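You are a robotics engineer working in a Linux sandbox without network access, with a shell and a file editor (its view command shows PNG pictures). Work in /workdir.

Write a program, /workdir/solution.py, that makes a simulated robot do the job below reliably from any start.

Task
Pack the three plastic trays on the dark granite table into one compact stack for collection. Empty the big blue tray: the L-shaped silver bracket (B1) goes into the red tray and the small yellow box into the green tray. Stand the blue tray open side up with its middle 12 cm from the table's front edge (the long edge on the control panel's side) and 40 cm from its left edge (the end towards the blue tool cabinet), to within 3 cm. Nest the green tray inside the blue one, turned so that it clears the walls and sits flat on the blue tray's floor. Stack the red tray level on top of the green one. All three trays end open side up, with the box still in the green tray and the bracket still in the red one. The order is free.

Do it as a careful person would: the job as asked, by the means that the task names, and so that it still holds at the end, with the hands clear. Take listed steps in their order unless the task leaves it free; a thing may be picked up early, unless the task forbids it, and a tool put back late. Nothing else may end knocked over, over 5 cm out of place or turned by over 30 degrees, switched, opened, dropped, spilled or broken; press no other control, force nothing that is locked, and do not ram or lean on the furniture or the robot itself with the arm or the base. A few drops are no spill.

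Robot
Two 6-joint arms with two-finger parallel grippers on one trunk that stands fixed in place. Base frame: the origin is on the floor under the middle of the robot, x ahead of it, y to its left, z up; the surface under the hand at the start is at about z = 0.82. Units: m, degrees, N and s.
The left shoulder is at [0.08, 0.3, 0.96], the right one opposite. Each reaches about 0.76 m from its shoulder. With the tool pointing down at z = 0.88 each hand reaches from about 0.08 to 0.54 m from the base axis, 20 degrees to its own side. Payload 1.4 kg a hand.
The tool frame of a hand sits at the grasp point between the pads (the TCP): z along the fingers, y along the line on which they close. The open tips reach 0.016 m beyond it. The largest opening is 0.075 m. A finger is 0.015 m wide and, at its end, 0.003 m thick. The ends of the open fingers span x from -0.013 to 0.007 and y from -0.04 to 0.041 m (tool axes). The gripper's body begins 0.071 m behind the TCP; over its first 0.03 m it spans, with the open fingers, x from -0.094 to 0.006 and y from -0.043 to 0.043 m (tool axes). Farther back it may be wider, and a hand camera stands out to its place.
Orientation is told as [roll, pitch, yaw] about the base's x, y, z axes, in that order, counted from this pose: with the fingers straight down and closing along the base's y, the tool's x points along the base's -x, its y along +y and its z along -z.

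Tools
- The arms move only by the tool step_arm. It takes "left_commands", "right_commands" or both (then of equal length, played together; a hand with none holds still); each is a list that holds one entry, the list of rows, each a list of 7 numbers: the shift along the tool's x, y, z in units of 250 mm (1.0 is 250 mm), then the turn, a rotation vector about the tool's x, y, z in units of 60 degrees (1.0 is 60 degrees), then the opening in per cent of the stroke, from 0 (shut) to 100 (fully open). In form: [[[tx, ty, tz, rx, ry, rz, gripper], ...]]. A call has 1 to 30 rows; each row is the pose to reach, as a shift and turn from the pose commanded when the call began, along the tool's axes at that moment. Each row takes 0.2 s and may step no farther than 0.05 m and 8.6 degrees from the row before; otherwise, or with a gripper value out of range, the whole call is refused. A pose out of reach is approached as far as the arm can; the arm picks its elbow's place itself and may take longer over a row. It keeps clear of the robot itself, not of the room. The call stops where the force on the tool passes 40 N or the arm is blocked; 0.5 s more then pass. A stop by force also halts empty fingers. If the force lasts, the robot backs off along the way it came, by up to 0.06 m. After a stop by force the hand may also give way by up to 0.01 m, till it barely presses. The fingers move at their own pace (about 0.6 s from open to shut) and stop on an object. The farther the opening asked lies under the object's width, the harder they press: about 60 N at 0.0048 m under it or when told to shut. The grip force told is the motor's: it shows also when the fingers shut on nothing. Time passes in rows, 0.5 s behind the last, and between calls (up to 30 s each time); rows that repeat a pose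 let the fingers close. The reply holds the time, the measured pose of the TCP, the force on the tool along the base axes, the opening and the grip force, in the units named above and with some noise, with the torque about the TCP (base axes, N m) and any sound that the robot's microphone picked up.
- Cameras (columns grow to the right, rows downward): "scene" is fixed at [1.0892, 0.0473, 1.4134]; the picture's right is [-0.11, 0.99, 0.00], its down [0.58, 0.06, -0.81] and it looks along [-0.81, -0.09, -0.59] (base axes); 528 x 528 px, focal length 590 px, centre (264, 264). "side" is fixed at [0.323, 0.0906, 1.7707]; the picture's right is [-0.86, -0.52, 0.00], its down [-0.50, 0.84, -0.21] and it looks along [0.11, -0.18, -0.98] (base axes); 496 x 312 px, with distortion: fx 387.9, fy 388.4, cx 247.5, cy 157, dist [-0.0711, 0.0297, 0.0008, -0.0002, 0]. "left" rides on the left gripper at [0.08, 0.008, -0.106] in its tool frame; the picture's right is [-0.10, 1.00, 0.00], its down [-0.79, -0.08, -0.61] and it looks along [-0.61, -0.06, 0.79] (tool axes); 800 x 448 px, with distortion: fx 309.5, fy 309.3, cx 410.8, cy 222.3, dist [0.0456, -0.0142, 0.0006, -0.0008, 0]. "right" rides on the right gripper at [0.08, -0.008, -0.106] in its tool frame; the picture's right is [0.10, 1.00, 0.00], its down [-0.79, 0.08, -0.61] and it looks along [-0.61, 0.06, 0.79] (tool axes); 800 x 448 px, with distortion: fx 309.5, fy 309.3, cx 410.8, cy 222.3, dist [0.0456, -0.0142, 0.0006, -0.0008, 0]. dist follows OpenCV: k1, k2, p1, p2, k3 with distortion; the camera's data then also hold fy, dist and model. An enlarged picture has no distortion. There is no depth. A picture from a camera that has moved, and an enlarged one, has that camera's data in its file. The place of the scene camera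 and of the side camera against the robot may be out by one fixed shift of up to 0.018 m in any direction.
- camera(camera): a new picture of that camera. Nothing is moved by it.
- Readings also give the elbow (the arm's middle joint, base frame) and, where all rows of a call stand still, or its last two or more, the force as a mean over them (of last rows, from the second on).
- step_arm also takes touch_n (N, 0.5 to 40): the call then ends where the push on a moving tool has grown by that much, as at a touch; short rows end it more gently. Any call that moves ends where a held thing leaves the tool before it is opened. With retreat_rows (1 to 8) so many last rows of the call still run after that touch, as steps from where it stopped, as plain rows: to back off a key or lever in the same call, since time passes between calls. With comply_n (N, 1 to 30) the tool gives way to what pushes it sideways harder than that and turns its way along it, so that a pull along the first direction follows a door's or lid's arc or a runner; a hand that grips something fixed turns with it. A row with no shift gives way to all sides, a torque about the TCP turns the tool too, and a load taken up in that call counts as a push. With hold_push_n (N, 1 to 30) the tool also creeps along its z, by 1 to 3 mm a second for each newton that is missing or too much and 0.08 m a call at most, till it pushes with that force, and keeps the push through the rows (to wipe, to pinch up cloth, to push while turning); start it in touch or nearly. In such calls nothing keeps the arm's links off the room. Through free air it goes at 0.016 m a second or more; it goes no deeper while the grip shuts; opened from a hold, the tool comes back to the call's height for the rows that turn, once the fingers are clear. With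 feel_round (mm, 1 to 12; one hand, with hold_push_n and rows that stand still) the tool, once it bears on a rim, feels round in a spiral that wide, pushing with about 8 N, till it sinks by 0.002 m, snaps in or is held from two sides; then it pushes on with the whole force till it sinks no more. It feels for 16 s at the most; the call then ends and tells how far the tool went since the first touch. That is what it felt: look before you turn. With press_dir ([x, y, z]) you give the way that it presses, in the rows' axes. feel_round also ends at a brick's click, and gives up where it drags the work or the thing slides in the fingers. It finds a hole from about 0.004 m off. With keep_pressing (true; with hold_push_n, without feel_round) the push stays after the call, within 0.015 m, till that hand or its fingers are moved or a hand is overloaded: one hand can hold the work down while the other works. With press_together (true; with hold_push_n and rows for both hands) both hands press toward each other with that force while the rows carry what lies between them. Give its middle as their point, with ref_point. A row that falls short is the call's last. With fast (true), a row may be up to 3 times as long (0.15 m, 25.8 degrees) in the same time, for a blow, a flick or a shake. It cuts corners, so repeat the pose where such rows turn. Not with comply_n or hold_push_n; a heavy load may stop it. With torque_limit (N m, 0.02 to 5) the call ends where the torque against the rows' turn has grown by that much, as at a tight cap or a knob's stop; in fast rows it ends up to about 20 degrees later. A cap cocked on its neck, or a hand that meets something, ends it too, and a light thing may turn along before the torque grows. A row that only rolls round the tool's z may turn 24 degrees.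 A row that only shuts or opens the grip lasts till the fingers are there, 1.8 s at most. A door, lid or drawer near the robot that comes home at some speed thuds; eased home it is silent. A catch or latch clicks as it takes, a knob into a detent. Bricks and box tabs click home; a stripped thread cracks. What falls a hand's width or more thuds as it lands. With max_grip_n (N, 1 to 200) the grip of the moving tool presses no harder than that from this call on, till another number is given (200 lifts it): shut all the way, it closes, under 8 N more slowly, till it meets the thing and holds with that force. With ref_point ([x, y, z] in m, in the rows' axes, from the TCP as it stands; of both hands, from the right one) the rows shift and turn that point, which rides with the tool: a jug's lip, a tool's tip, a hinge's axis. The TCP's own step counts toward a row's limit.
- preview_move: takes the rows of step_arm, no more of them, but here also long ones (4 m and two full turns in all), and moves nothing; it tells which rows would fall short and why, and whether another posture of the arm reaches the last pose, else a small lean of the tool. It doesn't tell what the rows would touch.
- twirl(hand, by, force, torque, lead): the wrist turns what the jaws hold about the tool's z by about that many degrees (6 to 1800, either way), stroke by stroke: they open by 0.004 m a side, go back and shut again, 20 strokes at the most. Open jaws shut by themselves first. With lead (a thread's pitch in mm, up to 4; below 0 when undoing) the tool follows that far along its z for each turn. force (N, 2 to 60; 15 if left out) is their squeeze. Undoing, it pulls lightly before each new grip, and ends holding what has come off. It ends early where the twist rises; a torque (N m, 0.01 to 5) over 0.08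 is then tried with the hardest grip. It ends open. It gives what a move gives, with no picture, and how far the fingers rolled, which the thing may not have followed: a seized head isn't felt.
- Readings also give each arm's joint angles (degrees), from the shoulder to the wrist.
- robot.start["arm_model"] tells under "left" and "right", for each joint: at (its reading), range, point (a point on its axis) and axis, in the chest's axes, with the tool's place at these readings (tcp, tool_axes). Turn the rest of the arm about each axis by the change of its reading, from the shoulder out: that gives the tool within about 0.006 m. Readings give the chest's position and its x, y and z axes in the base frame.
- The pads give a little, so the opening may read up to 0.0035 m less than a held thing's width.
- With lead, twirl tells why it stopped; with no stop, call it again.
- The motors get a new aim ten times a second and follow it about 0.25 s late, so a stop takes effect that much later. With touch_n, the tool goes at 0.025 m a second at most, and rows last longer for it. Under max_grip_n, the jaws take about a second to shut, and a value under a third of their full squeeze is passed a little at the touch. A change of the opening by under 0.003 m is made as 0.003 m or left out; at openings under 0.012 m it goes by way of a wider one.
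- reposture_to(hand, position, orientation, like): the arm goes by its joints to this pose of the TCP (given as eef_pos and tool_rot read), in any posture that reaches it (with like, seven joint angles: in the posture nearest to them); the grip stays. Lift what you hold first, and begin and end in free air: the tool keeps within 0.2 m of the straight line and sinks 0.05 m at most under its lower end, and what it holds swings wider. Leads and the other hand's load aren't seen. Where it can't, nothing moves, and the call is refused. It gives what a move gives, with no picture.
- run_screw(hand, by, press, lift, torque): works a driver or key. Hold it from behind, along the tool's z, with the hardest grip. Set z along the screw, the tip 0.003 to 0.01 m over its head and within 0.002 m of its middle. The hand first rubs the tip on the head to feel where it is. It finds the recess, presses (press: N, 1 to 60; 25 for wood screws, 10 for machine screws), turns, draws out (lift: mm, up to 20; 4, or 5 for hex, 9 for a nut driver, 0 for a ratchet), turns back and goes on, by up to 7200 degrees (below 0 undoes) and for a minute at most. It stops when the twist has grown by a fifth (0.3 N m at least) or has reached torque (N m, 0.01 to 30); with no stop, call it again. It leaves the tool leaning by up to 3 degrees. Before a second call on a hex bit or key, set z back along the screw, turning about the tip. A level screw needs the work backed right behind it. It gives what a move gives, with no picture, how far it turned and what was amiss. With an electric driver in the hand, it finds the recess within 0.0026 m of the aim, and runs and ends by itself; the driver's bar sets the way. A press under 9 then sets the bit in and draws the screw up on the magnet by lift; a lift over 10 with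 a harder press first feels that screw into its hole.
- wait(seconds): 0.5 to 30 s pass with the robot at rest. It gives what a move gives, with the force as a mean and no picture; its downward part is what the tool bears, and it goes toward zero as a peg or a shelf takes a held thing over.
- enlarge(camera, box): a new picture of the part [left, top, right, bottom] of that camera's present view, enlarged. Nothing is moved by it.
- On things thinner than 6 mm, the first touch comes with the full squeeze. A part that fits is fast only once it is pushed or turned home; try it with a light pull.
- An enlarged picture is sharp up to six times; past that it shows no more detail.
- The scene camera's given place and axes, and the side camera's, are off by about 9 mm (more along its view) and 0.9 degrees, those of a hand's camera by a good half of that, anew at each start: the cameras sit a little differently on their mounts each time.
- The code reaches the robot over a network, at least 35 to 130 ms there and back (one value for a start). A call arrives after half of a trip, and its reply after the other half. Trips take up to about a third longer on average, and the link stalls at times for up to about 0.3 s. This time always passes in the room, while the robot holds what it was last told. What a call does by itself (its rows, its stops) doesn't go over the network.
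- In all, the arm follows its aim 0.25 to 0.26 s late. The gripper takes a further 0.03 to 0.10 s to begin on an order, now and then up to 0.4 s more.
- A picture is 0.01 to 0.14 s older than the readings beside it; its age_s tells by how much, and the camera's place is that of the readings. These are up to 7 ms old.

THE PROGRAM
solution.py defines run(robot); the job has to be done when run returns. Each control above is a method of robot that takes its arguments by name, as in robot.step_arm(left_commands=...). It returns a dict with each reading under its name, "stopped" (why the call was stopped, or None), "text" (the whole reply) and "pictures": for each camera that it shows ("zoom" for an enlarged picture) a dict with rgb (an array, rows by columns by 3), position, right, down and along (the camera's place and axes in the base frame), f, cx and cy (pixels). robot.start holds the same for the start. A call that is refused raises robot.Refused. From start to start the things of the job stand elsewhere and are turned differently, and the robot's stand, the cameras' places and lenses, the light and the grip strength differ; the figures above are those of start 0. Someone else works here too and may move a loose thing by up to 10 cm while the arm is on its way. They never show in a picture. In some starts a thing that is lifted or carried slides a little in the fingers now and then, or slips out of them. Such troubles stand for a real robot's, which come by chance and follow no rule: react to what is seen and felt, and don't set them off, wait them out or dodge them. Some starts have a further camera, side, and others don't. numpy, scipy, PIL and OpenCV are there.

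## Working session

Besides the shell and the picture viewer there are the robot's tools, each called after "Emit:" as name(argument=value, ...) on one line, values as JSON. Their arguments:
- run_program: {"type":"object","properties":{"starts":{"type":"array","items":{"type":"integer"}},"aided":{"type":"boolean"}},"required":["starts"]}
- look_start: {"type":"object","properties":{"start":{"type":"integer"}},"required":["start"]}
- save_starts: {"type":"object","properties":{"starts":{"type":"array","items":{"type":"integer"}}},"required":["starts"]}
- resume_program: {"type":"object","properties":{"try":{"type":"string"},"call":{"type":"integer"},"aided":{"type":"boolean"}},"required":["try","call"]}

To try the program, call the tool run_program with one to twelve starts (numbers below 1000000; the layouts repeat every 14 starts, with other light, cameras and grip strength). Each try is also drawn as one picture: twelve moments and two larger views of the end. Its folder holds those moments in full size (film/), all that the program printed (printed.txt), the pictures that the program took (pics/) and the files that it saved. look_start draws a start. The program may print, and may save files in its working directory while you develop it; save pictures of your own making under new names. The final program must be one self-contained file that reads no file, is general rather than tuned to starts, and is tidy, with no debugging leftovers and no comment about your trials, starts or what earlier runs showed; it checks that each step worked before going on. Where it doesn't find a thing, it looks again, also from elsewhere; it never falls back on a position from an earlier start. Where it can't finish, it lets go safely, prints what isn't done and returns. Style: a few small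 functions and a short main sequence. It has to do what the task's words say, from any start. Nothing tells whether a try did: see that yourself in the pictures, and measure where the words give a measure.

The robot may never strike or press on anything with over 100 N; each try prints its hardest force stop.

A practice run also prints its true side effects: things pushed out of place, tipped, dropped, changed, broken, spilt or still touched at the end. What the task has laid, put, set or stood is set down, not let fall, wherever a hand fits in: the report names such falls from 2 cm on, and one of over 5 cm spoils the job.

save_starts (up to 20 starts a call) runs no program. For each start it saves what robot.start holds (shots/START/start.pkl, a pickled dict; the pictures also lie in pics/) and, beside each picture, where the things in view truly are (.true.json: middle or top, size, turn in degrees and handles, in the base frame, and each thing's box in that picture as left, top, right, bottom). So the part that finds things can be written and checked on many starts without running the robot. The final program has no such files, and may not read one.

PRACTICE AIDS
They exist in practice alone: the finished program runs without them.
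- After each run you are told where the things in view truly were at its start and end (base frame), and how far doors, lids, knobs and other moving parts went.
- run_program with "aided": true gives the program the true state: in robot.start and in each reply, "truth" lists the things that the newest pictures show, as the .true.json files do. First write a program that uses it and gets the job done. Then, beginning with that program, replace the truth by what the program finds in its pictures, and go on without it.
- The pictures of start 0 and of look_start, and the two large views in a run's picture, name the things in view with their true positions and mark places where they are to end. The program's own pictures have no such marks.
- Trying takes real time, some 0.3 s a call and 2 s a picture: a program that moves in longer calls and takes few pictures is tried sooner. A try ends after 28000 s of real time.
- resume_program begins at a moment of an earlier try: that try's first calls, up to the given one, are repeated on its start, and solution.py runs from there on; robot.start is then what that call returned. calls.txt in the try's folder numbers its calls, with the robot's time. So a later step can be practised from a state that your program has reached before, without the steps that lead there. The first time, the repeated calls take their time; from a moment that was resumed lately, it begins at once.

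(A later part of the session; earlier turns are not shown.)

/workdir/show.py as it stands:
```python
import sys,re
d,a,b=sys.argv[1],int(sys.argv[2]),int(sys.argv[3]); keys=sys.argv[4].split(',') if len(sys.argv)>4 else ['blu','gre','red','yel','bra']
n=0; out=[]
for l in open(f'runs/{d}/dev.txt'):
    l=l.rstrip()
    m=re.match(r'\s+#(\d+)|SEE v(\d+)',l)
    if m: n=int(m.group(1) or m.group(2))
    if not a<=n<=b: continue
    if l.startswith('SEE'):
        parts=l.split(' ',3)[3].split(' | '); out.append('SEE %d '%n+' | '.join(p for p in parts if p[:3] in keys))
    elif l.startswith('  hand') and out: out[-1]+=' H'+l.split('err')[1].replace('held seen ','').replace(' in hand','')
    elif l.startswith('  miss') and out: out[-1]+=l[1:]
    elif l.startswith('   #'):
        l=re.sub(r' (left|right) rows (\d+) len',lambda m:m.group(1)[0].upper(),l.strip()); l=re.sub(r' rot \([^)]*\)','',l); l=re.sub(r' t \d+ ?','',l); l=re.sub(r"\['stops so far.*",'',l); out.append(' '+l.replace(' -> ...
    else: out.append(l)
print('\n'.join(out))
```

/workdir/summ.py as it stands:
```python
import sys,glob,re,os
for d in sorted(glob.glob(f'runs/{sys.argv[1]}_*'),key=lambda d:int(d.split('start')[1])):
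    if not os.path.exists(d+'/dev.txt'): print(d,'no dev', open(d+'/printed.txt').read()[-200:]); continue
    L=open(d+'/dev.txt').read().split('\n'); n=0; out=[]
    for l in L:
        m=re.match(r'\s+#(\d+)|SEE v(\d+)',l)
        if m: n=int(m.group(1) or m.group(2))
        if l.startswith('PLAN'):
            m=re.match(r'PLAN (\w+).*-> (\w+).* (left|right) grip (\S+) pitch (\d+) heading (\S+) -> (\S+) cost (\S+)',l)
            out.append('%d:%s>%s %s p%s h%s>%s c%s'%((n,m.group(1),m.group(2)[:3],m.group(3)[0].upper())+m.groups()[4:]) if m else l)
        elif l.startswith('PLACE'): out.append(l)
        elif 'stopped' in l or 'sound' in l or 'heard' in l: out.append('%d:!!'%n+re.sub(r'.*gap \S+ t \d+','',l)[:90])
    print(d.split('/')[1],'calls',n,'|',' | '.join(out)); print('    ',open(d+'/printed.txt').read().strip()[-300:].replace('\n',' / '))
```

Emit:
run_program(starts=[1,3,6,10], aided=true)

```text
start 1: the program ran to its end; ended at 175 s after 138 calls; force stops 0; side effects: none; picture: runs/008_start1/film.png
truly, at the start (base frame, m): angle bracket middle [0.579, -0.063, 0.831], turned -90.0 degrees; reject tray middle [0.52, 0.172, 0.837], turned -131.0 degrees; stylus box middle [0.576, -0.153, 0.832], turned 0.0 degrees; pass tray middle [0.449, -0.338, 0.837], turned 16.0 degrees; incoming tray middle [0.546, -0.091, 0.834], turned -90.0 degrees; granite table middle [0.95, -0.48, 0.755], turned -90.0 degrees; speed dial middle [0.64, -0.278, 0.852], turned to 75.0 degrees (shut 0.0, open 150.0); program dial middle [0.64, -0.344, 0.852], turned to 0.0 degrees (shut 0.0, open 150.0); minus y key middle [0.646, -0.428, 0.847], slid to -0.0 (shut 0.0, open 0.003); minus x key middle [0.676, -0.398, 0.847], slid to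 -0.0 (shut 0.0, open 0.003); dome light switch middle [0.706, -0.305, 0.846], turned to -11.0 degrees (shut -11.0, open 11.0); back light switch middle [0.706, -0.34, 0.846], turned to -11.0 degrees (shut -11.0, open 11.0); ring light switch middle [0.706, -0.27, 0.846], turned to 11.0 degrees (shut -11.0, open 11.0); plus x key middle [0.676, -0.458, 0.847], slid to -0.0 (shut 0.0, open 0.003); down key middle [0.654, -0.504, 0.847], slid to -0.0 (shut 0.0, open 0.003); plus y key middle [0.706, -0.428, 0.847], slid to -0.0 (shut 0.0, open 0.003)
truly, at the end (base frame, m): angle bracket middle [0.472, -0.06, 0.87], turned -89.0 degrees; reject tray middle [0.467, -0.049, 0.876], turned 180.0 degrees; stylus box middle [0.467, -0.046, 0.836], turned 89.0 degrees; pass tray middle [0.466, -0.048, 0.841], turned 90.0 degrees; incoming tray middle [0.467, -0.05, 0.834], turned -90.0 degrees; granite table middle [0.95, -0.48, 0.755], turned -90.0 degrees; program dial middle [0.64, -0.344, 0.852], turned to 0.0 degrees (shut 0.0, open 150.0); speed dial middle [0.64, -0.278, 0.852], turned to 75.0 degrees (shut 0.0, open 150.0); minus y key middle [0.646, -0.428, 0.847], slid to -0.0 (shut 0.0, open 0.003); minus x key middle [0.676, -0.398, 0.847], slid to -0.0 (shut 0.0, open 0.003); down key middle [0.654, -0.504, 0.847], slid to -0.0 (shut 0.0, open 0.003); plus x key middle [0.676, -0.458, 0.847], slid to -0.0 (shut 0.0, open 0.003); back light switch middle [0.706, -0.34, 0.846], turned to -11.0 degrees (shut -11.0, open 11.0); dome light switch middle [0.706, -0.305, 0.846], turned to -11.0 degrees (shut -11.0, open 11.0); park key middle [0.654, -0.55, 0.847], slid to -0.0 (shut 0.0, open 0.003); plus y key middle [0.706, -0.428, 0.847], slid to -0.0 (shut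 0.0, open 0.003)
truly, parts that move: speed dial turns from 0 (shut) to 150 (open) degrees: 75 at the start, 75 to 75 on the way, 75 at the end; program dial turns from 0 (shut) to 150 (open) degrees: 0 at the start, 0 to 0 on the way, 0 at the end; minus y key slides from 0 (shut) to 3 (open) mm: -0 at the start, -0 to -0 on the way, -0 at the end; minus x key slides from 0 (shut) to 3 (open) mm: -0 at the start, -0 to -0 on the way, -0 at the end; dome light switch turns from -11 (shut) to 11 (open) degrees: -11 at the start, -11 to -11 on the way, -11 at the end; back light switch turns from -11 (shut) to 11 (open) degrees: -11 at the start, -11 to -11 on the way, -11 at the end; ring light switch turns from -11 (shut) to 11 (open) degrees: 11 at the start, 11 to 11 on the way, 11 at the end; plus x key slides from 0 (shut) to 3 (open) mm: -0 at the start, -0 to -0 on the way, -0 at the end
The trays are stacked.

start 3: the program ran to its end; ended at 197 s after 144 calls; force stops 0; side effects: none; picture: runs/008_start3/film.png
truly, at the start (base frame, m): angle bracket middle [0.624, 0.011, 0.831], turned -90.0 degrees; reject tray middle [0.493, 0.28, 0.837], turned 39.0 degrees; stylus box middle [0.621, -0.079, 0.832], turned 0.0 degrees; pass tray middle [0.487, -0.226, 0.837], turned -33.0 degrees; incoming tray middle [0.591, -0.017, 0.834], turned -90.0 degrees; granite table middle [0.95, -0.43, 0.755], turned -90.0 degrees; program dial middle [0.64, -0.294, 0.852], turned to 0.0 degrees (shut 0.0, open 150.0); speed dial middle [0.64, -0.228, 0.852], turned to 75.0 degrees (shut 0.0, open 150.0); minus y key middle [0.646, -0.378, 0.847], slid to -0.0 (shut 0.0, open 0.003); minus x key middle [0.676, -0.348, 0.847], slid to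 -0.0 (shut 0.0, open 0.003); down key middle [0.654, -0.454, 0.847], slid to -0.0 (shut 0.0, open 0.003); plus x key middle [0.676, -0.408, 0.847], slid to -0.0 (shut 0.0, open 0.003); back light switch middle [0.706, -0.29, 0.846], turned to -11.0 degrees (shut -11.0, open 11.0); dome light switch middle [0.706, -0.255, 0.846], turned to -11.0 degrees (shut -11.0, open 11.0); plus y key middle [0.706, -0.378, 0.847], slid to -0.0 (shut 0.0, open 0.003); ring light switch middle [0.706, -0.22, 0.846], turned to 11.0 degrees (shut -11.0, open 11.0)
truly, at the end (base frame, m): angle bracket middle [0.496, 0.293, 0.831], turned 39.0 degrees; reject tray middle [0.493, 0.28, 0.837], turned 39.0 degrees; stylus box middle [0.464, -0.001, 0.836], turned -89.0 degrees; pass tray middle [0.468, 0.0, 0.841], turned -89.0 degrees; incoming tray middle [0.467, -0.001, 0.834], turned -90.0 degrees; granite table middle [0.95, -0.43, 0.755], turned -90.0 degrees; minus y key middle [0.646, -0.378, 0.847], slid to -0.0 (shut 0.0, open 0.003); program dial middle [0.64, -0.294, 0.852], turned to 0.0 degrees (shut 0.0, open 150.0); down key middle [0.654, -0.454, 0.847], slid to -0.0 (shut 0.0, open 0.003); speed dial middle [0.64, -0.228, 0.852], turned to 75.0 degrees (shut 0.0, open 150.0); plus x key middle [0.676, -0.408, 0.847], slid to -0.0 (shut 0.0, open 0.003); park key middle [0.654, -0.5, 0.847], slid to -0.0 (shut 0.0, open 0.003); minus x key middle [0.676, -0.348, 0.847], slid to -0.0 (shut 0.0, open 0.003); run key middle [0.654, -0.54, 0.847], slid to -0.0 (shut 0.0, open 0.003); plus y key middle [0.706, -0.378, 0.847], slid to -0.0 (shut 0.0, open 0.003); up key middle [0.701, -0.454, 0.847], slid to -0.0 (shut 0.0, open 0.003)
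truly, parts that move: program dial turns from 0 (shut) to 150 (open) degrees: 0 at the start, 0 to 0 on the way, 0 at the end; speed dial turns from 0 (shut) to 150 (open) degrees: 75 at the start, 75 to 75 on the way, 75 at the end; minus y key slides from 0 (shut) to 3 (open) mm: -0 at the start, -0 to -0 on the way, -0 at the end; minus x key slides from 0 (shut) to 3 (open) mm: -0 at the start, -0 to -0 on the way, -0 at the end; down key slides from 0 (shut) to 3 (open) mm: -0 at the start, -0 to -0 on the way, -0 at the end; plus x key slides from 0 (shut) to 3 (open) mm: -0 at the start, -0 to -0 on the way, -0 at the end; back light switch turns from -11 (shut) to 11 (open) degrees: -11 at the start, -11 to -11 on the way, -11 at the end; dome light switch turns from -11 (shut) to 11 (open) degrees: -11 at the start, -11 to -11 on the way, -11 at the end
~~^^^^^^^^^^^^^^^^^^
  File "solution.py", line 1161, in move_thing
    if COUNT[thing] > 3: raise RuntimeError('repeats')
                         ^^^^^^^^^^^^^^^^^^^^^^^^^^^^^
RuntimeError: repeats

start 6: the program ran to its end; ended at 246 s after 184 calls; force stops 0; side effects: none; picture: runs/008_start6/film.png
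truly, at the start (base frame, m): angle bracket middle [0.632, -0.025, 0.831], turned -90.0 degrees; reject tray middle [0.499, 0.166, 0.837], turned 124.0 degrees; stylus box middle [0.629, -0.115, 0.832], turned 0.0 degrees; pass tray middle [0.518, -0.331, 0.837], turned 20.0 degrees; incoming tray middle [0.599, -0.053, 0.834], turned -90.0 degrees; granite table middle [0.95, -0.48, 0.755], turned -90.0 degrees; speed dial middle [0.64, -0.278, 0.852], turned to 75.0 degrees (shut 0.0, open 150.0); program dial middle [0.64, -0.344, 0.852], turned to 0.0 degrees (shut 0.0, open 150.0); minus y key middle [0.646, -0.428, 0.847], slid to -0.0 (shut 0.0, open 0.003); minus x key middle [0.676, -0.398, 0.847], slid to -0.0 (shut 0.0, open 0.003); dome light switch middle [0.706, -0.305, 0.846], turned to -11.0 degrees (shut -11.0, open 11.0); back light switch middle [0.706, -0.34, 0.846], turned to -11.0 degrees (shut -11.0, open 11.0); ring light switch middle [0.706, -0.27, 0.846], turned to 11.0 degrees (shut -11.0, open 11.0); plus x key middle [0.676, -0.458, 0.847], slid to -0.0 (shut 0.0, open 0.003); down key middle [0.654, -0.504, 0.847], slid to -0.0 (shut 0.0, open 0.003); plus y key middle [0.706, -0.428, 0.847], slid to -0.0 (shut 0.0, open 0.003)
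truly, at the end (base frame, m): angle bracket middle [0.482, -0.046, 0.87], turned 2.0 degrees; reject tray middle [0.472, -0.051, 0.876], turned 179.0 degrees; stylus box middle [0.475, -0.048, 0.836], turned 89.0 degrees; pass tray middle [0.472, -0.05, 0.841], turned 90.0 degrees; incoming tray middle [0.469, -0.051, 0.834], turned -91.0 degrees; granite table middle [0.95, -0.48, 0.755], turned -90.0 degrees; program dial middle [0.64, -0.344, 0.852], turned to 0.0 degrees (shut 0.0, open 150.0); minus y key middle [0.646, -0.428, 0.847], slid to -0.0 (shut 0.0, open 0.003); speed dial middle [0.64, -0.278, 0.852], turned to 75.0 degrees (shut 0.0, open 150.0); minus x key middle [0.676, -0.398, 0.847], slid to -0.0 (shut 0.0, open 0.003); down key middle [0.654, -0.504, 0.847], slid to -0.0 (shut 0.0, open 0.003); plus x key middle [0.676, -0.458, 0.847], slid to -0.0 (shut 0.0, open 0.003); park key middle [0.654, -0.55, 0.847], slid to -0.0 (shut 0.0, open 0.003); back light switch middle [0.706, -0.34, 0.846], turned to -11.0 degrees (shut -11.0, open 11.0); plus y key middle [0.706, -0.428, 0.847], slid to -0.0 (shut 0.0, open 0.003); dome light switch middle [0.706, -0.305, 0.846], turned to -11.0 degrees (shut -11.0, open 11.0)
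truly, parts that move: speed dial turns from 0 (shut) to 150 (open) degrees: 75 at the start, 75 to 75 on the way, 75 at the end; program dial turns from 0 (shut) to 150 (open) degrees: 0 at the start, 0 to 0 on the way, 0 at the end; minus y key slides from 0 (shut) to 3 (open) mm: -0 at the start, -0 to -0 on the way, -0 at the end; minus x key slides from 0 (shut) to 3 (open) mm: -0 at the start, -0 to -0 on the way, -0 at the end; dome light switch turns from -11 (shut) to 11 (open) degrees: -11 at the start, -11 to -11 on the way, -11 at the end; back light switch turns from -11 (shut) to 11 (open) degrees: -11 at the start, -11 to -11 on the way, -11 at the end; ring light switch turns from -11 (shut) to 11 (open) degrees: 11 at the start, 11 to 11 on the way, 11 at the end; plus x key slides from 0 (shut) to 3 (open) mm: -0 at the start, -0 to -0 on the way, -0 at the end
~~^^^^^^^^^^^^^^^^^^
  File "solution.py", line 1161, in move_thing
    if COUNT[thing] > 3: raise RuntimeError('repeats')
                         ^^^^^^^^^^^^^^^^^^^^^^^^^^^^^
RuntimeError: repeats

start 10: the program ran to its end; ended at 221 s after 168 calls; force stops 0; side effects: none; picture: runs/008_start10/film.png
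truly, at the start (base frame, m): angle bracket middle [0.589, 0.063, 0.831], turned -90.0 degrees; reject tray middle [0.51, 0.28, 0.837], turned 69.0 degrees; stylus box middle [0.586, -0.027, 0.832], turned 0.0 degrees; pass tray middle [0.466, -0.184, 0.837], turned 128.0 degrees; incoming tray middle [0.556, 0.035, 0.834], turned -90.0 degrees; granite table middle [0.9, -0.38, 0.755], turned -90.0 degrees; program dial middle [0.59, -0.244, 0.852], turned to 0.0 degrees (shut 0.0, open 150.0); minus y key middle [0.596, -0.328, 0.847], slid to -0.0 (shut 0.0, open 0.003); speed dial middle [0.59, -0.178, 0.852], turned to 75.0 degrees (shut 0.0, open 150.0); minus x key middle [0.626, -0.298, 0.847], slid to -0.0 (shut 0.0, open 0.003); down key middle [0.604, -0.404, 0.847], slid to -0.0 (shut 0.0, open 0.003); park key middle [0.604, -0.45, 0.847], slid to -0.0 (shut 0.0, open 0.003); plus y key middle [0.656, -0.328, 0.847], slid to -0.0 (shut 0.0, open 0.003); back light switch middle [0.656, -0.24, 0.846], turned to -11.0 degrees (shut -11.0, open 11.0); up key middle [0.651, -0.404, 0.847], slid to -0.0 (shut 0.0, open 0.003); dome light switch middle [0.656, -0.205, 0.846], turned to -11.0 degrees (shut -11.0, open 11.0)
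truly, at the end (base frame, m): angle bracket middle [0.412, 0.034, 0.87], turned -86.0 degrees; reject tray middle [0.404, 0.044, 0.876], turned 4.0 degrees; stylus box middle [0.417, 0.041, 0.836], turned -1.0 degrees; pass tray middle [0.417, 0.044, 0.841], turned 90.0 degrees; incoming tray middle [0.416, 0.043, 0.834], turned -90.0 degrees; granite table middle [0.9, -0.38, 0.755], turned -90.0 degrees; minus y key middle [0.596, -0.328, 0.847], slid to -0.0 (shut 0.0, open 0.003); down key middle [0.604, -0.404, 0.847], slid to -0.0 (shut 0.0, open 0.003); program dial middle [0.59, -0.244, 0.852], turned to 0.0 degrees (shut 0.0, open 150.0); park key middle [0.604, -0.45, 0.847], slid to -0.0 (shut 0.0, open 0.003); plus x key middle [0.626, -0.358, 0.847], slid to -0.0 (shut 0.0, open 0.003); minus x key middle [0.626, -0.298, 0.847], slid to -0.0 (shut 0.0, open 0.003); run key middle [0.604, -0.49, 0.847], slid to -0.0 (shut 0.0, open 0.003); speed dial middle [0.59, -0.178, 0.852], turned to 75.0 degrees (shut 0.0, open 150.0); up key middle [0.651, -0.404, 0.847], slid to -0.0 (shut 0.0, open 0.003); plus y key middle [0.656, -0.328, 0.847], slid to -0.0 (shut 0.0, open 0.003)
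truly, parts that move: program dial turns from 0 (shut) to 150 (open) degrees: 0 at the start, 0 to 0 on the way, 0 at the end; minus y key slides from 0 (shut) to 3 (open) mm: -0 at the start, -0 to -0 on the way, -0 at the end; speed dial turns from 0 (shut) to 150 (open) degrees: 75 at the start, 75 to 75 on the way, 75 at the end; minus x key slides from 0 (shut) to 3 (open) mm: -0 at the start, -0 to -0 on the way, -0 at the end; down key slides from 0 (shut) to 3 (open) mm: -0 at the start, -0 to -0 on the way, -0 at the end; park key slides from 0 (shut) to 3 (open) mm: -0 at the start, -0 to -0 on the way, -0 at the end; plus y key slides from 0 (shut) to 3 (open) mm: -0 at the start, -0 to -0 on the way, -0 at the end; back light switch turns from -11 (shut) to 11 (open) degrees: -11 at the start, -11 to -11 on the way, -11 at the end
~~^^^^^^^^^^^^^^^^^^
  File "solution.py", line 1161, in move_thing
    if COUNT[thing] > 3: raise RuntimeError('repeats')
                         ^^^^^^^^^^^^^^^^^^^^^^^^^^^^^
RuntimeError: repeats
```

```bash
cd /workdir; python3 summ.py 008 | grep -v '^   '; python3 show.py 008_start3 84 144 blu,gre | grep -v '^ #' | cut -c1-170 | head -30
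```

```text
008_start1 calls 138 | PLACE (466,-52,820) 89.8 (6,-2) | 10:blue>Non R p15 h-0>-0 c10.2 | 34:bracket>red L p25 h-90>-41 c12.7 | 58:yellow>gre R p15 h1>17 c12.0 | 81:green>blu R p15 h-73>0 c9.3 | 111:red>gre L p15 h-41>-90 c10.3
008_start3 calls 144 | PLACE (467,-1,820) 90.0 (7,-1) | 10:blue>Non R p25 h0>-0 c12.1 | 34:bracket>red L p25 h-90>39 c12.4 | 60:yellow>gre R p15 h0>-33 c11.4 | 81:green>blu R p25 h57>0 c12.1 | 108:green>blu L p15 h-2>0 c10.9 | 126:green>blu L p15 h-2>0 c10.9
008_start6 calls 184 | PLACE (467,-52,820) 89.2 (7,-2) | 10:blue>Non R p25 h-0>-1 c11.7 | 32:bracket>red L p25 h-91>-56 c12.8 | 53:yellow>gre R p15 h-1>20 c12.1 | 74:green>blu R p15 h-71>-1 c10.1 | 125:green>blu R p15 h-70>-1 c10.1 | 149:red>gre L p15 h-56>-0 c13.1 | 176:green>blu R p25 h89>-1 c12.0
008_start10 calls 168 | PLACE (414,45,820) 90.5 (4,-5) | 10:blue>Non L p15 h0>0 c10.2 | 32:bracket>red L p15 h-89>-20 c10.6 | 53:yellow>gre R p15 h1>38 c11.5 | 74:green>blu R p15 h38>1 c10.7 | 101:red>gre L p15 h-20>-89 c9.1 | 125:red>gre L p15 h0>2 c8.9 | 152:green>blu L p15 h3>1 c9.8 | 160:green>blu L p15 h3>1 c9.9
SEE 85 blu* (466,-0,0) 90 t0 e(-1,1,0)0 T0 | gre* (487,-225,0) -33 t0 e(-0,1,0)-0 T0 H (-2,-1,2) (-0,-2,-1)
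SEE 87 blu* (467,-0,0) 90 t0 e(-0,1,0)0 T0 | gre* (487,-225,0) -33 t0 e(-0,1,0)-0 T0 H (-3,1,2) (0,-2,-1)
SEE 91 blu* (467,-0,0) 90 t0 e(-0,1,0)0 T0 | gre*! (487,-225,46) -33 t1 e(-1,0,-1)0 T0 H (-2,0,1) (-0,-2,-1) True (-61,-15,28)
SEE 94 blu* (466,0,0) 90 t0 e(-1,1,0)0 T0 | gre*! (468,5,44) -90 t2 e(-1,2,0)-0 T1 H (-3,6,-1) (1,-2,-2) True (-61,-14,27)
SEE 97 blu* (466,1,0) 90 t0 e(-1,2,0)0 T0 | gre*! (467,2,44) -90 t1 e(-0,2,-0)0 T0 H (-3,7,-1) (1,-2,-2) True (-61,-14,27)
SEE 100 blu* (466,1,0) 90 t0 e(-1,2,0)0 T0 | gre*! (467,0,3) -89 t1 e(-2,0,-1)0 T1 H (-4,6,-1) (1,-2,-2) True (-63,-13,29)
SEE 105 blu* (466,1,0) 90 t0 e(-1,2,0)0 T0 | gre* (467,2,4) -89 t0 e(-1,2,0)0 T0 H (-5,6,-1) (1,-2,-1)
SEE 107 blu* (466,0,0) 90 t0 e(-1,1,0)0 T0 | gre* (466,-4,4) -89 t0 e(-2,-4,0)-0 T0
SEE 108 blu* (466,1,0) 90 t0 e(-1,2,0)0 T0 | gre*! (467,-3,3) -92 t6 e(-1,-5,-1)-3 T0
PLAN green tray -> blue tray left grip (-61,-21,32) pitch 15 heading -2 -> 0 cost 10.9 0.1s
SEE 110 blu* (466,1,0) 90 t0 e(-1,2,0)0 T0 | gre* (468,2,4) -89 t0 e(-0,2,0)-0 T0 H (-2,2,-2) (-1,0,0)
SEE 112 blu* (467,1,0) 90 t0 e(-0,2,0)0 T0 | gre* (467,2,4) -89 t0 e(-1,2,0)-0 T0 H (-2,2,-1) (-1,0,-0)
SEE 114 blu* (467,1,0) 90 t0 e(-0,2,0)-0 T0 | gre* (467,2,4) -89 t0 e(-1,2,0)-0 T0 H (-1,4,-1) (-1,0,-0)
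SEE 118 blu* (466,1,0) 90 t0 e(-1,2,0)-0 T0 | gre*! (467,1,6) -88 t4 e(-1,-1,2)2 T0 H (-2,4,-0) (-1,0,-1) True (-65,-14,19)
SEE 123 blu* (466,1,0) 90 t0 e(-1,2,0)0 T0 | gre*! (467,3,9) -89 t6 e(-1,1,5)0 T0 H (-3,2,-1) (-0,0,-0)
SEE 125 blu* (466,0,0) 90 t0 e(-1,1,0)0 T0 | gre*! (467,2,9) -89 t6 e(-1,1,5)-0 T0
SEE 126 blu* (466,0,0) 90 t0 e(-1,1,0)0 T0 | gre*! (467,-2,4) -92 t7 e(-0,-4,0)-3 T0
PLAN green tray -> blue tray left grip (-61,-21,32) pitch 15 heading -2 -> 0 cost 10.9 0.1s
SEE 128 blu* (466,1,0) 90 t0 e(-1,2,0)0 T0 | gre* (468,3,4) -89 t0 e(-0,3,0)-0 T0 H (-2,2,-2) (-0,0,0)
SEE 130 blu* (467,1,0) 90 t0 e(-0,2,0)0 T0 | gre* (468,2,4) -89 t0 e(-0,2,0)-0 T0 H (-2,2,-1) (-1,0,-0)
SEE 132 blu* (467,1,0) 90 t0 e(-0,2,0)-0 T0 | gre* (467,2,4) -89 t0 e(-1,2,0)-0 T0 H (-1,5,-1) (-1,0,-0)
SEE 136 blu* (466,1,0) 90 t0 e(-1,2,0)-0 T0 | gre*! (467,1,7) -88 t5 e(-1,-0,3)1 T0 H (-2,4,-1) (-1,-0,-1) True (-64,-15,17)
SEE 141 blu* (466,1,0) 90 t0 e(-1,2,0)0 T0 | gre*! (467,3,9) -89 t6 e(-1,1,5)0 T0 H (-3,2,-2) (-0,-0,-0)
SEE 143 blu* (466,0,0) 90 t0 e(-1,1,0)0 T0 | gre*! (467,2,9) -89 t6 e(-1,0,5)-0 T0
SEE 144 blu* (466,1,0) 90 t0 e(-1,2,0)0 T0 | gre*! (467,-2,4) -92 t7 e(-0,-4,-0)-3 T0
Traceback (most recent call last):
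  File "solution.py", line 1176, in run
    try: _run(Spy(robot))
         ~~~~^^^^^^^^^^^^
  File "solution.py", line 1097, in run
```

```bash
cd /workdir; ls; wc -l src/*.py; cat build.sh; cat src/a_geometry.py
```

```text
build.sh
col.py
ed.py
err.pkl
fing.pkl
fing.py
fing2.py
fing3.py
kin.py
m.png
m_hand.png
m_scene.png
mont.py
pics
runs
shots
show.py
solution.py
src
start0
summ.py
t1.py
t2.py
t3.py
t4.py
t5.py
truth.py
  114 src/a_geometry.py
  372 src/b_vision.py
  167 src/c_hand.py
  222 src/d_world.py
  225 src/e_job.py
   78 src/z_dev.py
 1178 total
#!/bin/bash
cd /workdir
cat src/[a-e]_*.py > solution.py
[ "$1" = dev ] && cat src/z_dev.py >> solution.py
python3 -c "import ast;ast.parse(open('solution.py').read())" && wc -l solution.py
"""Packs the three trays into one stack: blue at its place, green nested in it, red on top.

Lengths are in metres and angles in radians. A pose is a 4 x 4 matrix in the base frame.
The pose of a thing is that of the middle of its underside, with x along its long side.
"""
import collections
import itertools

import cv2
import numpy as np
from scipy.spatial.distance import cdist
from scipy.spatial.transform import Rotation

DEG = np.pi / 180
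FROM_FRONT, FROM_LEFT = 0.12, 0.40       # the blue tray's place on the table
TABLE_Z = 0.82
ATTEMPTS = 14                            # five moves if nothing goes wrong
WALL, FLOOR = 0.003, 0.004               # thickness of a tray's walls and floor
STROKE = 0.075
JOINT_SLACK = np.radians([0.2, 0.65, 0.3, 0.3, 0.25, 0.35])      # how far friction holds each joint back
TOOL_DOWN = np.diag([-1.0, 1.0, -1.0])

# One finger in the tool frame, with y counted outward from its pad.
FINGER_INNER = np.array([[5, 0, 16], [-6.4, 0, 13], [-15.4, 0, 3], [-25.3, 0, -12], [-35.5, 0, -28]]) / 1000
FINGER_OUTER = np.array([[6, 2.5, 16], [6.7, 4.1, 6], [5, 7.4, -5], [7, 12.1, -25], [6.4, 21.5, -45]]) / 1000
FINGER_ROOT = np.array([[7, 27, -66], [-60, 0, -66], [-60, 27, -66]]) / 1000
PAD = np.array([-3, 0, 6]) / 1000
BODY = np.array(list(itertools.product((-100, 100), (-60, 60), (-70, -260)))) / 1000
PALM = np.array([[7, -75, -62], [7, 75, -62], [7, 75, -100], [7, -75, -100]]) / 1000

# The bracket's top face about its centre of mass, and its holes (x, y, radius).
BRACKET_CONTOUR = np.array([[-23, -17], [37, -17], [37, 1], [-1, 1], [-1, 29], [-23, 29]]) / 1000
BRACKET_HOLES = np.array([[-12, -8, 5], [27, -9, 3], [-12, 18, 3]]) / 1000

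# How many pixels each round of a fit searches to either side of an outline.
WIDE_FIT = (50, 40, 25, 15, 8, 5, 3, 3)
CLOSE_FIT = (8, 8, 5, 3, 3)


class Unfinished(Exception):
    """The job cannot be carried on."""


class Slipped(Exception):
    """The thing is no longer in the fingers."""


# ---------------------------------------------------------------- poses

def turn(vector):
    return cv2.Rodrigues(np.asarray(vector, float))[0]


def pose_at(position, rotation=np.eye(3)):
    pose = np.eye(4)
    pose[:3, :3], pose[:3, 3] = rotation, position
    return pose


def level_pose(position, yaw=0.0):
    return pose_at(position, turn([0, 0, yaw]))


def raised(pose, height):
    return pose_at([0, 0, height]) @ pose


def with_height(pose, z):
    return raised(pose, z - pose[2, 3])


def transform(pose, points):
    return points @ pose[:3, :3].T + pose[:3, 3]


def local(pose, points):
    return (points - pose[:3, 3]) @ pose[:3, :3]


def nudged(pose, step):
    """The pose shifted by step[:3] and turned about its own origin by step[3:]."""
    return pose_at(pose[:3, 3] + step[:3], turn(step[3:]) @ pose[:3, :3])


def difference(pose, origin):
    """The step that nudges origin onto pose."""
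    rotation = Rotation.from_matrix(pose[:3, :3] @ origin[:3, :3].T)
    return np.r_[pose[:3, 3] - origin[:3, 3], rotation.as_rotvec()]


def yaw_of(pose):
    return np.arctan2(pose[1, 0], pose[0, 0])


def tilt_of(pose):
    return np.arccos(np.clip(pose[2, 2], -1, 1))


def apart(a, b):
    """Level distance between two poses."""
    return np.linalg.norm(a[:2, 3] - b[:2, 3])


def off_by(pose, goal):
    """The level miss between two poses, with a turn counted by what it does to a tray's wall."""
    step = difference(pose, goal)
    return max(np.linalg.norm(step[:2]), 0.06 * np.linalg.norm(step[3:]))


def doubt(across, height, tilt, yaw):
    """Standard deviations of a pose, from millimetres and degrees."""
    return np.r_[np.array([across, across, height]) / 1000, np.array([tilt, tilt, yaw]) * DEG]
```

```bash
cd /workdir; cat src/b_vision.py
```

```text
# ---------------------------------------------------------------- things

class Thing:
    """Something to be moved. holds lists (x, y, tool yaw, width, cost) of the ways to pinch it."""

    def __init__(self, name, colour, size, contour, holds, is_tray=False):
        self.name, self.colour, self.size, self.is_tray = name, colour, np.array(size), is_tray
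        self.contour, self.holds = contour, holds
        ring = along(contour, 0.02, True)
        self.skin = np.vstack([at_height(ring, 0.001), at_height(ring, size[2] - 0.001)])
        ring = along(contour, 0.003, True)
        self.solid = at_height(np.vstack([ring, ring - WALL * np.sign(ring) if is_tray else filling(contour)]), size[2])
        self.pose = None       # None until it is found
        self.base = None       # the tray that it is in or on
        self.flat = False      # known to rest level on its base or on the table

    @property
    def top(self):
        return transform(self.pose, self.skin)[:, 2].max()

    def rides_on(self, other):
        return self.base is not None and (self.base is other or self.base.rides_on(other))

    def hides(self, eye, points):
        """Which of the points a wall or the floor of this tray hides from the eye."""
        eye = local(self.pose, eye)
        rays = local(self.pose, points) - eye + 1e-9

        def crossing(inset, bottom):
            half = self.size[:2] / 2 - inset
            low, high = (np.r_[-half, bottom] - eye) / rays, (np.r_[half, self.size[2]] - eye) / rays
            return np.minimum(low, high).max(1), np.maximum(low, high).min(1)
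        (enters, leaves), (enters_hollow, leaves_hollow) = crossing(0, 0), crossing(WALL, FLOOR - 0.001)
        strikes = np.where((enters_hollow <= enters) & (enters_hollow < leaves_hollow), leaves_hollow, enters)
        return (0 < enters) & (enters < leaves) & (strikes < 1)


def make_tray(colour, length, width, height):
    x, y = (length - WALL) / 2, (width - WALL) / 2
    holds = []
    for side, share in itertools.product((1, -1), (0, 0.3, -0.3, 0.55, -0.55)):
        cost = 10 * share ** 2
        holds += [(side * x, share * y, 90 * DEG, WALL, cost), (share * x, side * y, 0, WALL, cost)]
    return Thing(colour + " tray", colour, (length, width, height), rounded(length, width, 0.008), holds, True)


def make_box():
    holds = [(0, 0, 0, 0.022, 0), (0.015, 0, 0, 0.022, 2), (-0.015, 0, 0, 0.022, 2), (0, 0, 90 * DEG, 0.06, 5)]
    return Thing("yellow box", "yellow", (0.06, 0.022, 0.016), rounded(0.059, 0.021, 0.001), holds)


def make_bracket():
    holds = [(-0.012, 0.017, 90 * DEG, 0.022, 0), (0.017, -0.008, 0, 0.018, 0),
             (-0.012, 0.006, 0, 0.046, 2), (0.007, -0.008, 90 * DEG, 0.06, 5)]
    return Thing("bracket", None, (0.06, 0.046, 0.015), BRACKET_CONTOUR, holds)


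def rounded(length, width, radius):
    angles = (np.arange(4)[:, None] * 90 + np.linspace(0, 90, 4)) * DEG
    middles = (np.array([length, width]) / 2 - radius) * np.array([[1, 1], [-1, 1], [-1, -1], [1, -1]])
    return (middles[:, None] + radius * np.stack([np.cos(angles), np.sin(angles)], -1)).reshape(-1, 2)


def filling(contour):
    """Points within the contour."""
    polygon = contour.astype(np.float32)
    return [point for point in grid(0.04, 0.004).reshape(-1, 2) if cv2.pointPolygonTest(polygon, point, False) > 0]


def along(corners, spacing, closed=False):
    """Points on the line through the corners, at most spacing apart."""
    ends = np.roll(corners, -1, 0) if closed else corners[1:]
    return np.vstack([np.linspace(a, b, int(np.linalg.norm(b - a) / spacing) + 1, endpoint=False)
                      for a, b in zip(corners, ends)])


def grid(half, spacing):
    ticks = np.arange(-round(half / spacing), round(half / spacing) + 1) * spacing
    return np.stack(np.meshgrid(ticks, ticks), -1)


def at_height(points, z):
    return np.concatenate([points, np.full(points.shape[:-1] + (1,), z)], -1)


def overlap(thing, pose, other, margin):
    """Whether the thing, seen from above at this pose, comes within margin of the other."""
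    a = transform(pose, thing.skin + margin * np.sign(thing.skin) * [1, 1, 0])
    hulls = [cv2.convexHull(np.float32(1000 * points[:, :2])) for points in (a, transform(other.pose, other.skin))]
    return cv2.intersectConvexConvex(*hulls)[0] > 0


# ---------------------------------------------------------------- pictures

class View:
    """An undistorted picture. The camera sits at mount on a carrier whose pose may be refined."""

    def __init__(self, picture, pose, mount=np.eye(4)):
        self.pose, self.mount = pose, mount
        self.focal = np.array([picture["f"], picture.get("fy", picture["f"])])
        self.centre = np.array([picture["cx"], picture["cy"]])
        image = np.asarray(picture["rgb"], np.float32)
        self.open = np.ones(image.shape[:2], np.float32)
        if "dist" in picture:
            lens = np.vstack([np.c_[np.diag(self.focal), self.centre], [0, 0, 1]])
            image, self.open = (cv2.undistort(part, lens, np.asarray(picture["dist"], float))
                                for part in (image, self.open))
        self.open = cv2.erode(self.open, np.ones((3, 3)), borderValue=0)
        self.image = white_balanced(cv2.GaussianBlur(image, (0, 0), 0.8))
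        r, g, b = cv2.split(self.image)
        light = self.image.max(2) + 40
        # Each map passes 1 where a pixel has that colour.
        self.colours = {"red": (r - np.maximum(g, b)) / light / 0.25,
                        "green": (g - np.maximum(r, b)) / light / 0.14,
                        "blue": np.minimum(b - r, 3 * (b - g)) / light / 0.25,
                        "yellow": (np.minimum(r, g) - b) / light / 0.18}

    @property
    def camera(self):
        return self.pose @ self.mount

    def pixels(self, points):
        inside = local(self.camera, points)
        return inside[..., :2] / np.maximum(inside[..., 2:], 1e-3) * self.focal + self.centre

    def on_plane(self, pixels, z):
        """Where the pixels' rays meet the level plane at height z; far away if they never do."""
        rays = np.c_[(pixels - self.centre) / self.focal, np.ones(len(pixels))] @ self.camera[:3, :3].T
        eye = self.camera[:3, 3]
        return eye + rays * ((z - eye[2]) / np.minimum(rays[:, 2], -1e-3))[:, None]

    def cover(self, points):
        """Marks the convex hull of the points as blocking the view."""
        hull = cv2.convexHull(self.pixels(points).round().astype(np.int32))
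        cv2.fillConvexPoly(self.open, hull, 0)
        cv2.polylines(self.open, [hull], True, 0, 7)

    def shows(self, points, trays):
        visible = sample(self.open, self.pixels(points)) > 0.99
        for tray in trays:
            visible &= ~tray.hides(self.camera[:3, 3], points)
        return visible


def white_balanced(image):
    some = image[::4, ::4].reshape(-1, 3)
    light = some.max(1)
    grey = some[(np.ptp(some, axis=1) < 0.25 * light) & (light > 50) & (light < 235)]
    return image / np.median(grey / grey.mean(1, keepdims=True), 0) if len(grey) else image


def sample(image, pixels):
    """The image's values at the pixels; zero outside it."""
    flat = np.clip(pixels, -9, 9999).astype(np.float32).reshape(-1, 2)
    rows = np.resize(flat, (len(flat) // 256 + 1, 256, 2))
    values = cv2.remap(image, rows, None, cv2.INTER_LINEAR).reshape((-1,) + image.shape[2:])
    return values[:len(flat)].reshape(pixels.shape[:-1] + image.shape[2:])


def camera_pose(picture):
    return pose_at(picture["position"], np.c_[picture["right"], picture["down"], picture["along"]])


# ---------------------------------------------------------------- fitting outlines

Match = collections.namedtuple("Match", "score share pose")


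def outline(view, thing, trays):
    """The visible points of the thing's silhouette, and its outward normals in the picture."""
    skin = transform(thing.pose, thing.skin)
    skin = skin[local(view.camera, skin)[:, 2] > 0.02]
    if len(skin) < 8:
        return np.zeros((0, 3)), np.zeros((0, 2))
    hull = cv2.convexHull(view.pixels(skin).astype(np.float32), returnPoints=False).ravel()
    points = along(skin[hull], thing.size[0] / 40, True)
    step = view.pixels(np.roll(points, -1, 0)) - view.pixels(points)
    normals = step[:, ::-1] * [1, -1] / (np.linalg.norm(step, axis=1, keepdims=True) + 1e-9)
    points = (points + np.roll(points, -1, 0)) / 2
    keep = view.shows(points, [tray for tray in trays if tray is not thing])
    return points[keep], normals[keep]


def edges(view, thing, trays, reach):
    """The outline, and how many pixels out along each normal the thing's colour ends; NaN where it doesn't.

    Points where the colour ends only because another tray covers it are left out.
    """
    points, normals = outline(view, thing, trays)
    if not len(points):
        return points, normals, np.zeros(0)
    offsets = np.arange(-reach - 3, reach + 4)
    pixels = view.pixels(points)[:, None] + offsets[:, None] * normals[:, None]
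    colour, free = sample(view.colours[thing.colour], pixels), sample(view.open, pixels) > 0.99
    ends = (colour[:, 3:-4] > 1) & (colour[:, 4:-3] <= 1) & free[:, 1:-6] & free[:, 6:-1]
    window = ends.shape[1] + 2 - ends[:, ::-1].argmax(1)[:, None] + np.arange(-2, 3)
    fall = np.take_along_axis(np.maximum(-np.diff(colour), 0), window, 1) ** 2 + 1e-9
    gaps = np.where(ends.any(1), (fall * (offsets[window] + 0.5)).sum(1) / fall.sum(1), np.nan)
    beyond = view.on_plane(view.pixels(points) + (np.nan_to_num(gaps)[:, None] + 3) * normals, points[:, 2])
    keep = view.shows(beyond, [tray for tray in trays if tray is not thing])
    return points[keep], normals[keep], gaps[keep]


def agreement(view, thing, trays):
    """The share of the thing's visible outline that the picture bears out, and the count of such points."""
    points, _, gaps = edges(view, thing, trays, 4)
    count = np.sum(np.abs(gaps) < 1 + 0.0007 * view.focal[0] / local(view.camera, points)[:, 2])
    return count / max(len(gaps), 1), count


def outline_equations(view, thing, trays, reach):
    """Weighted rows: the gap in pixels, and how a step of the thing or of the camera's carrier closes it."""
    points, normals, gaps = edges(view, thing, trays, reach)
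    points, normals, gaps = (part[np.isfinite(gaps)] for part in (points, normals, gaps))
    inside = local(view.camera, points)
    slope = normals * view.focal / inside[:, 2:]
    slope = np.c_[slope, -(slope * inside[:, :2]).sum(1) / inside[:, 2]] @ view.camera[:3, :3].T
    by_thing, by_view = (np.c_[slope, np.cross(points - body.pose[:3, 3], slope)] for body in (thing, view))
    scale = max(reach / 3, 1)
    weight = 1 / (1 + (gaps / scale) ** 2) / np.sqrt(scale) / 1.5
    rows = weight[:, None] * np.c_[gaps, by_thing, -by_view]
    # Blur makes all of an outline look a little wide or narrow, so what the gaps have in common counts less.
    total = weight @ weight + 1e-9
    rows -= (1 - (1 + 0.3 * total) ** -0.5) / total * np.outer(weight, weight @ rows)
    return rows[:, 0], rows[:, 1:7], rows[:, 7:]


def fit(sightings, priors, trays, reaches):
    """Moves the things and views in priors, {body: (pose, doubt)}, till the outlines match the pictures."""
    slot = {body: slice(6 * i, 6 * i + 6) for i, body in enumerate(priors)}
    for reach in reaches:
        rows = [np.diag(np.concatenate([1 / spread for _, spread in priors.values()]))]
        gaps = [difference(pose, body.pose) / spread for body, (pose, spread) in priors.items()]
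        for view, thing in sightings:
            gap, by_thing, by_view = outline_equations(view, thing, trays, reach)
            rows.append(np.zeros((len(gap), 6 * len(priors))))
            gaps.append(gap)
            for body, block in ((thing, by_thing), (view, by_view)):
                if body in slot:
                    rows[-1][:, slot[body]] = block
        step = np.linalg.lstsq(np.vstack(rows), np.concatenate(gaps), rcond=None)[0]
        for body in priors:
            body.pose = nudged(body.pose, step[slot[body]])


def follow(view, thing, trays, start, spread, reaches=WIDE_FIT):
    """Fits one thing from the pose start on and leaves it as it was. Returns a Match."""
    known, thing.pose = thing.pose, start
    fit([(view, thing)], {thing: (start, spread)}, trays, reaches)
    share, count = agreement(view, thing, trays)
    pose, thing.pose = thing.pose, known
    return Match(share ** 3 * np.sqrt(count) if share > 0.6 and count > 25 else 0, share, pose)


def patches(view, thing, near, radius):
    """Places on the plane of the pose near, within radius of it, where the thing's colour shows."""
    mask = np.uint8((view.colours[thing.colour] > 1) & (view.open > 0.99))
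    _, _, stats, middles = cv2.connectedComponentsWithStats(mask)
    areas, places = stats[1:, cv2.CC_STAT_AREA], view.on_plane(middles[1:], near[2, 3] + thing.size[2] / 2)
    close = (np.linalg.norm(places[:, :2] - near[:2, 3], axis=1) < radius) & (areas > 40)
    return at_height(places[close][np.argsort(-areas[close])[:3], :2], near[2, 3])


def find_outline(view, thing, trays, near, radius, spread):
    """The best Match of the thing within radius of the pose near, turned any way."""
    starts = [level_pose(place, yaw_of(near) + yaw * DEG)
              for place in patches(view, thing, near, radius) for yaw in range(0, 180, 30)]
    matches = [follow(view, thing, trays, start, spread) for start in [near] + starts]
    best = max(matches, key=lambda match: match.score)
    crosswise = follow(view, thing, trays, best.pose @ level_pose([0, 0, 0], 90 * DEG), spread)
    best = max(best, crosswise, key=lambda match: match.score)
    if best.pose[:3, 0] @ near[:3, 0] < 0:
        return best._replace(pose=best.pose @ level_pose([0, 0, 0], np.pi))
    return best


# ---------------------------------------------------------------- the bracket, the fingers, the table

def bracket_pattern(yaw):
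    """The bracket's top face in millimetre pixels, bright with dark holes, and a mask round it."""
    def pixels(points):
        return np.int32(np.round((points @ turn([0, 0, yaw])[:2, :2].T * 1000 + 46) * 16))
    face = cv2.fillPoly(np.zeros((93, 93), np.uint8), [pixels(BRACKET_CONTOUR)], 255, cv2.LINE_AA, 4)
    mask = cv2.dilate(np.uint8(face > 127), cv2.getStructuringElement(cv2.MORPH_ELLIPSE, (11, 11)))
    for x, y, radius in BRACKET_HOLES:
        cv2.circle(face, pixels(np.array([x, y])), int(radius * 16000), 0, -1, cv2.LINE_AA, 4)
    return cv2.GaussianBlur(np.float32(face), (0, 0), 1.2), np.float32(mask)


def match_bracket(view, trays, near, radius, yaws):
    """The best correlation of the bracket's top face with the picture round the pose near, and its pose."""
    points = transform(near, at_height(grid(radius + 0.046, 0.001), 0.015))
    seen = np.float32(view.shows(points.reshape(-1, 3), trays).reshape(points.shape[:2])
                      if radius < 0.02 else sample(view.open, view.pixels(points)) > 0.99)
    white = seen * sample(view.image.min(2), view.pixels(points)) / 255
    best = 0, near
    for yaw in yaws:
        face, mask = bracket_pattern(yaw)
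        face = face * mask / 255

        def total(image, kernel):
            return cv2.matchTemplate(image, kernel, cv2.TM_CCORR)
        count = total(seen, mask) + 1
        mean_white, mean_face = total(white, mask) / count, total(seen, face) / count
        spread_white = np.maximum(total(white ** 2, mask) / count - mean_white ** 2, 0.002)
        spread_face = np.maximum(total(seen, face ** 2) / count - mean_face ** 2, 0.05)
        score = (total(white, face) / count - mean_white * mean_face) / np.sqrt(spread_white * spread_face)
        _, peak, _, place = cv2.minMaxLoc(score * np.minimum(count / mask.sum() / 0.75, 1))
        if peak > best[0]:
            best = peak, near @ level_pose(np.r_[np.array(place) / 1000 - radius, 0], yaw)
    return best


def find_bracket(view, trays, near, radius):
    """The bracket's pose as the picture shows it, within radius of near and by preference at near; or None."""
    fine = np.arange(-10, 11, 2) * DEG
    score, pose = match_bracket(view, trays, near, 0.012, fine)
    if radius and score < 0.75:
        _, rough = match_bracket(view, trays, near, radius, np.arange(0, 360, 12) * DEG)
        score, pose = max((score, pose), match_bracket(view, trays, rough, 0.012, fine), key=lambda entry: entry[0])
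    if score > 0.68:
        return pose


def both_fingers(points, gap):
    return [(points + [0, gap / 2, 0]) * [1, side, 1] for side in (1, -1)]


def true_mount(views, gap):
    """A hand camera's mount, shifted till the fingers' outline lies on the edges in its pictures."""
    view = views[0]
    line = along(np.vstack([FINGER_INNER[::-1], FINGER_OUTER]), 0.003)
    fingers = [local(view.mount, finger) for finger in both_fingers(line, gap)]
    steps = np.vstack([np.gradient(finger[:, :2] / finger[:, 2:], axis=0) for finger in fingers])
    normals = steps[:, ::-1] * [1, -1] / np.linalg.norm(steps, axis=1, keepdims=True)
    shift = np.zeros(3)
    for spacing, blur in ((0.0013, 1.3), (0.0002, 0.5)):
        shifts = shift + spacing * np.array(list(itertools.product(range(-10, 11), repeat=3))) * [1, 1, 2]
        points = np.vstack(fingers) - shifts[:, None]
        pixels = points[..., :2] / points[..., 2:] * view.focal + view.centre
        score = 0
        for each in views:
            image = cv2.GaussianBlur(np.log(each.image.mean(2) + 20), (0, 0), blur)
            slope = sample(np.dstack(np.gradient(image)[::-1]), pixels)
            score += np.tanh(np.abs((slope * normals).sum(-1)) / 0.08).mean(1)
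        shift = shifts[np.argmax(score)]
    return view.mount @ pose_at(shift)


def table_edge(view, trays, start, span, turns):
    """The first long straight edge met on the table's plane along the x axis of the pose start.

    Returns a pose on it, with x pointing off the table, or None. span is the stretch of y looked at.
    """
    image = np.log(view.image.mean(2) + 20)
    outward, sideways = np.arange(0, 0.45, 0.001), np.arange(*span, 0.003)
    plane = at_height(np.stack(np.meshgrid(outward, sideways), -1), 0)
    scores = []
    for yaw in turns:
        points = transform(start @ level_pose([0, 0, 0], yaw), plane)
        seen = view.shows(points.reshape(-1, 3), trays).reshape(points.shape[:2])
        seen = cv2.erode(np.uint8(seen), np.ones((3, 11)))
        slope = np.gradient(cv2.blur(sample(image, view.pixels(points)), (1, 7)), axis=1)
        scores.append((seen * np.tanh(np.abs(slope) / 0.03) ** 2).sum(0) / np.maximum(seen.sum(0), 60))
    best = np.max(scores, 0)
    if best.max() < 0.45:
        return None
    first = np.argmax(best > max(0.45, 0.7 * best.max()))
    first += np.argmax(best[first:first + 8])
    return start @ level_pose([0, 0, 0], turns[np.argmax(scores, 0)[first]]) @ pose_at([outward[first], 0, 0])
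```

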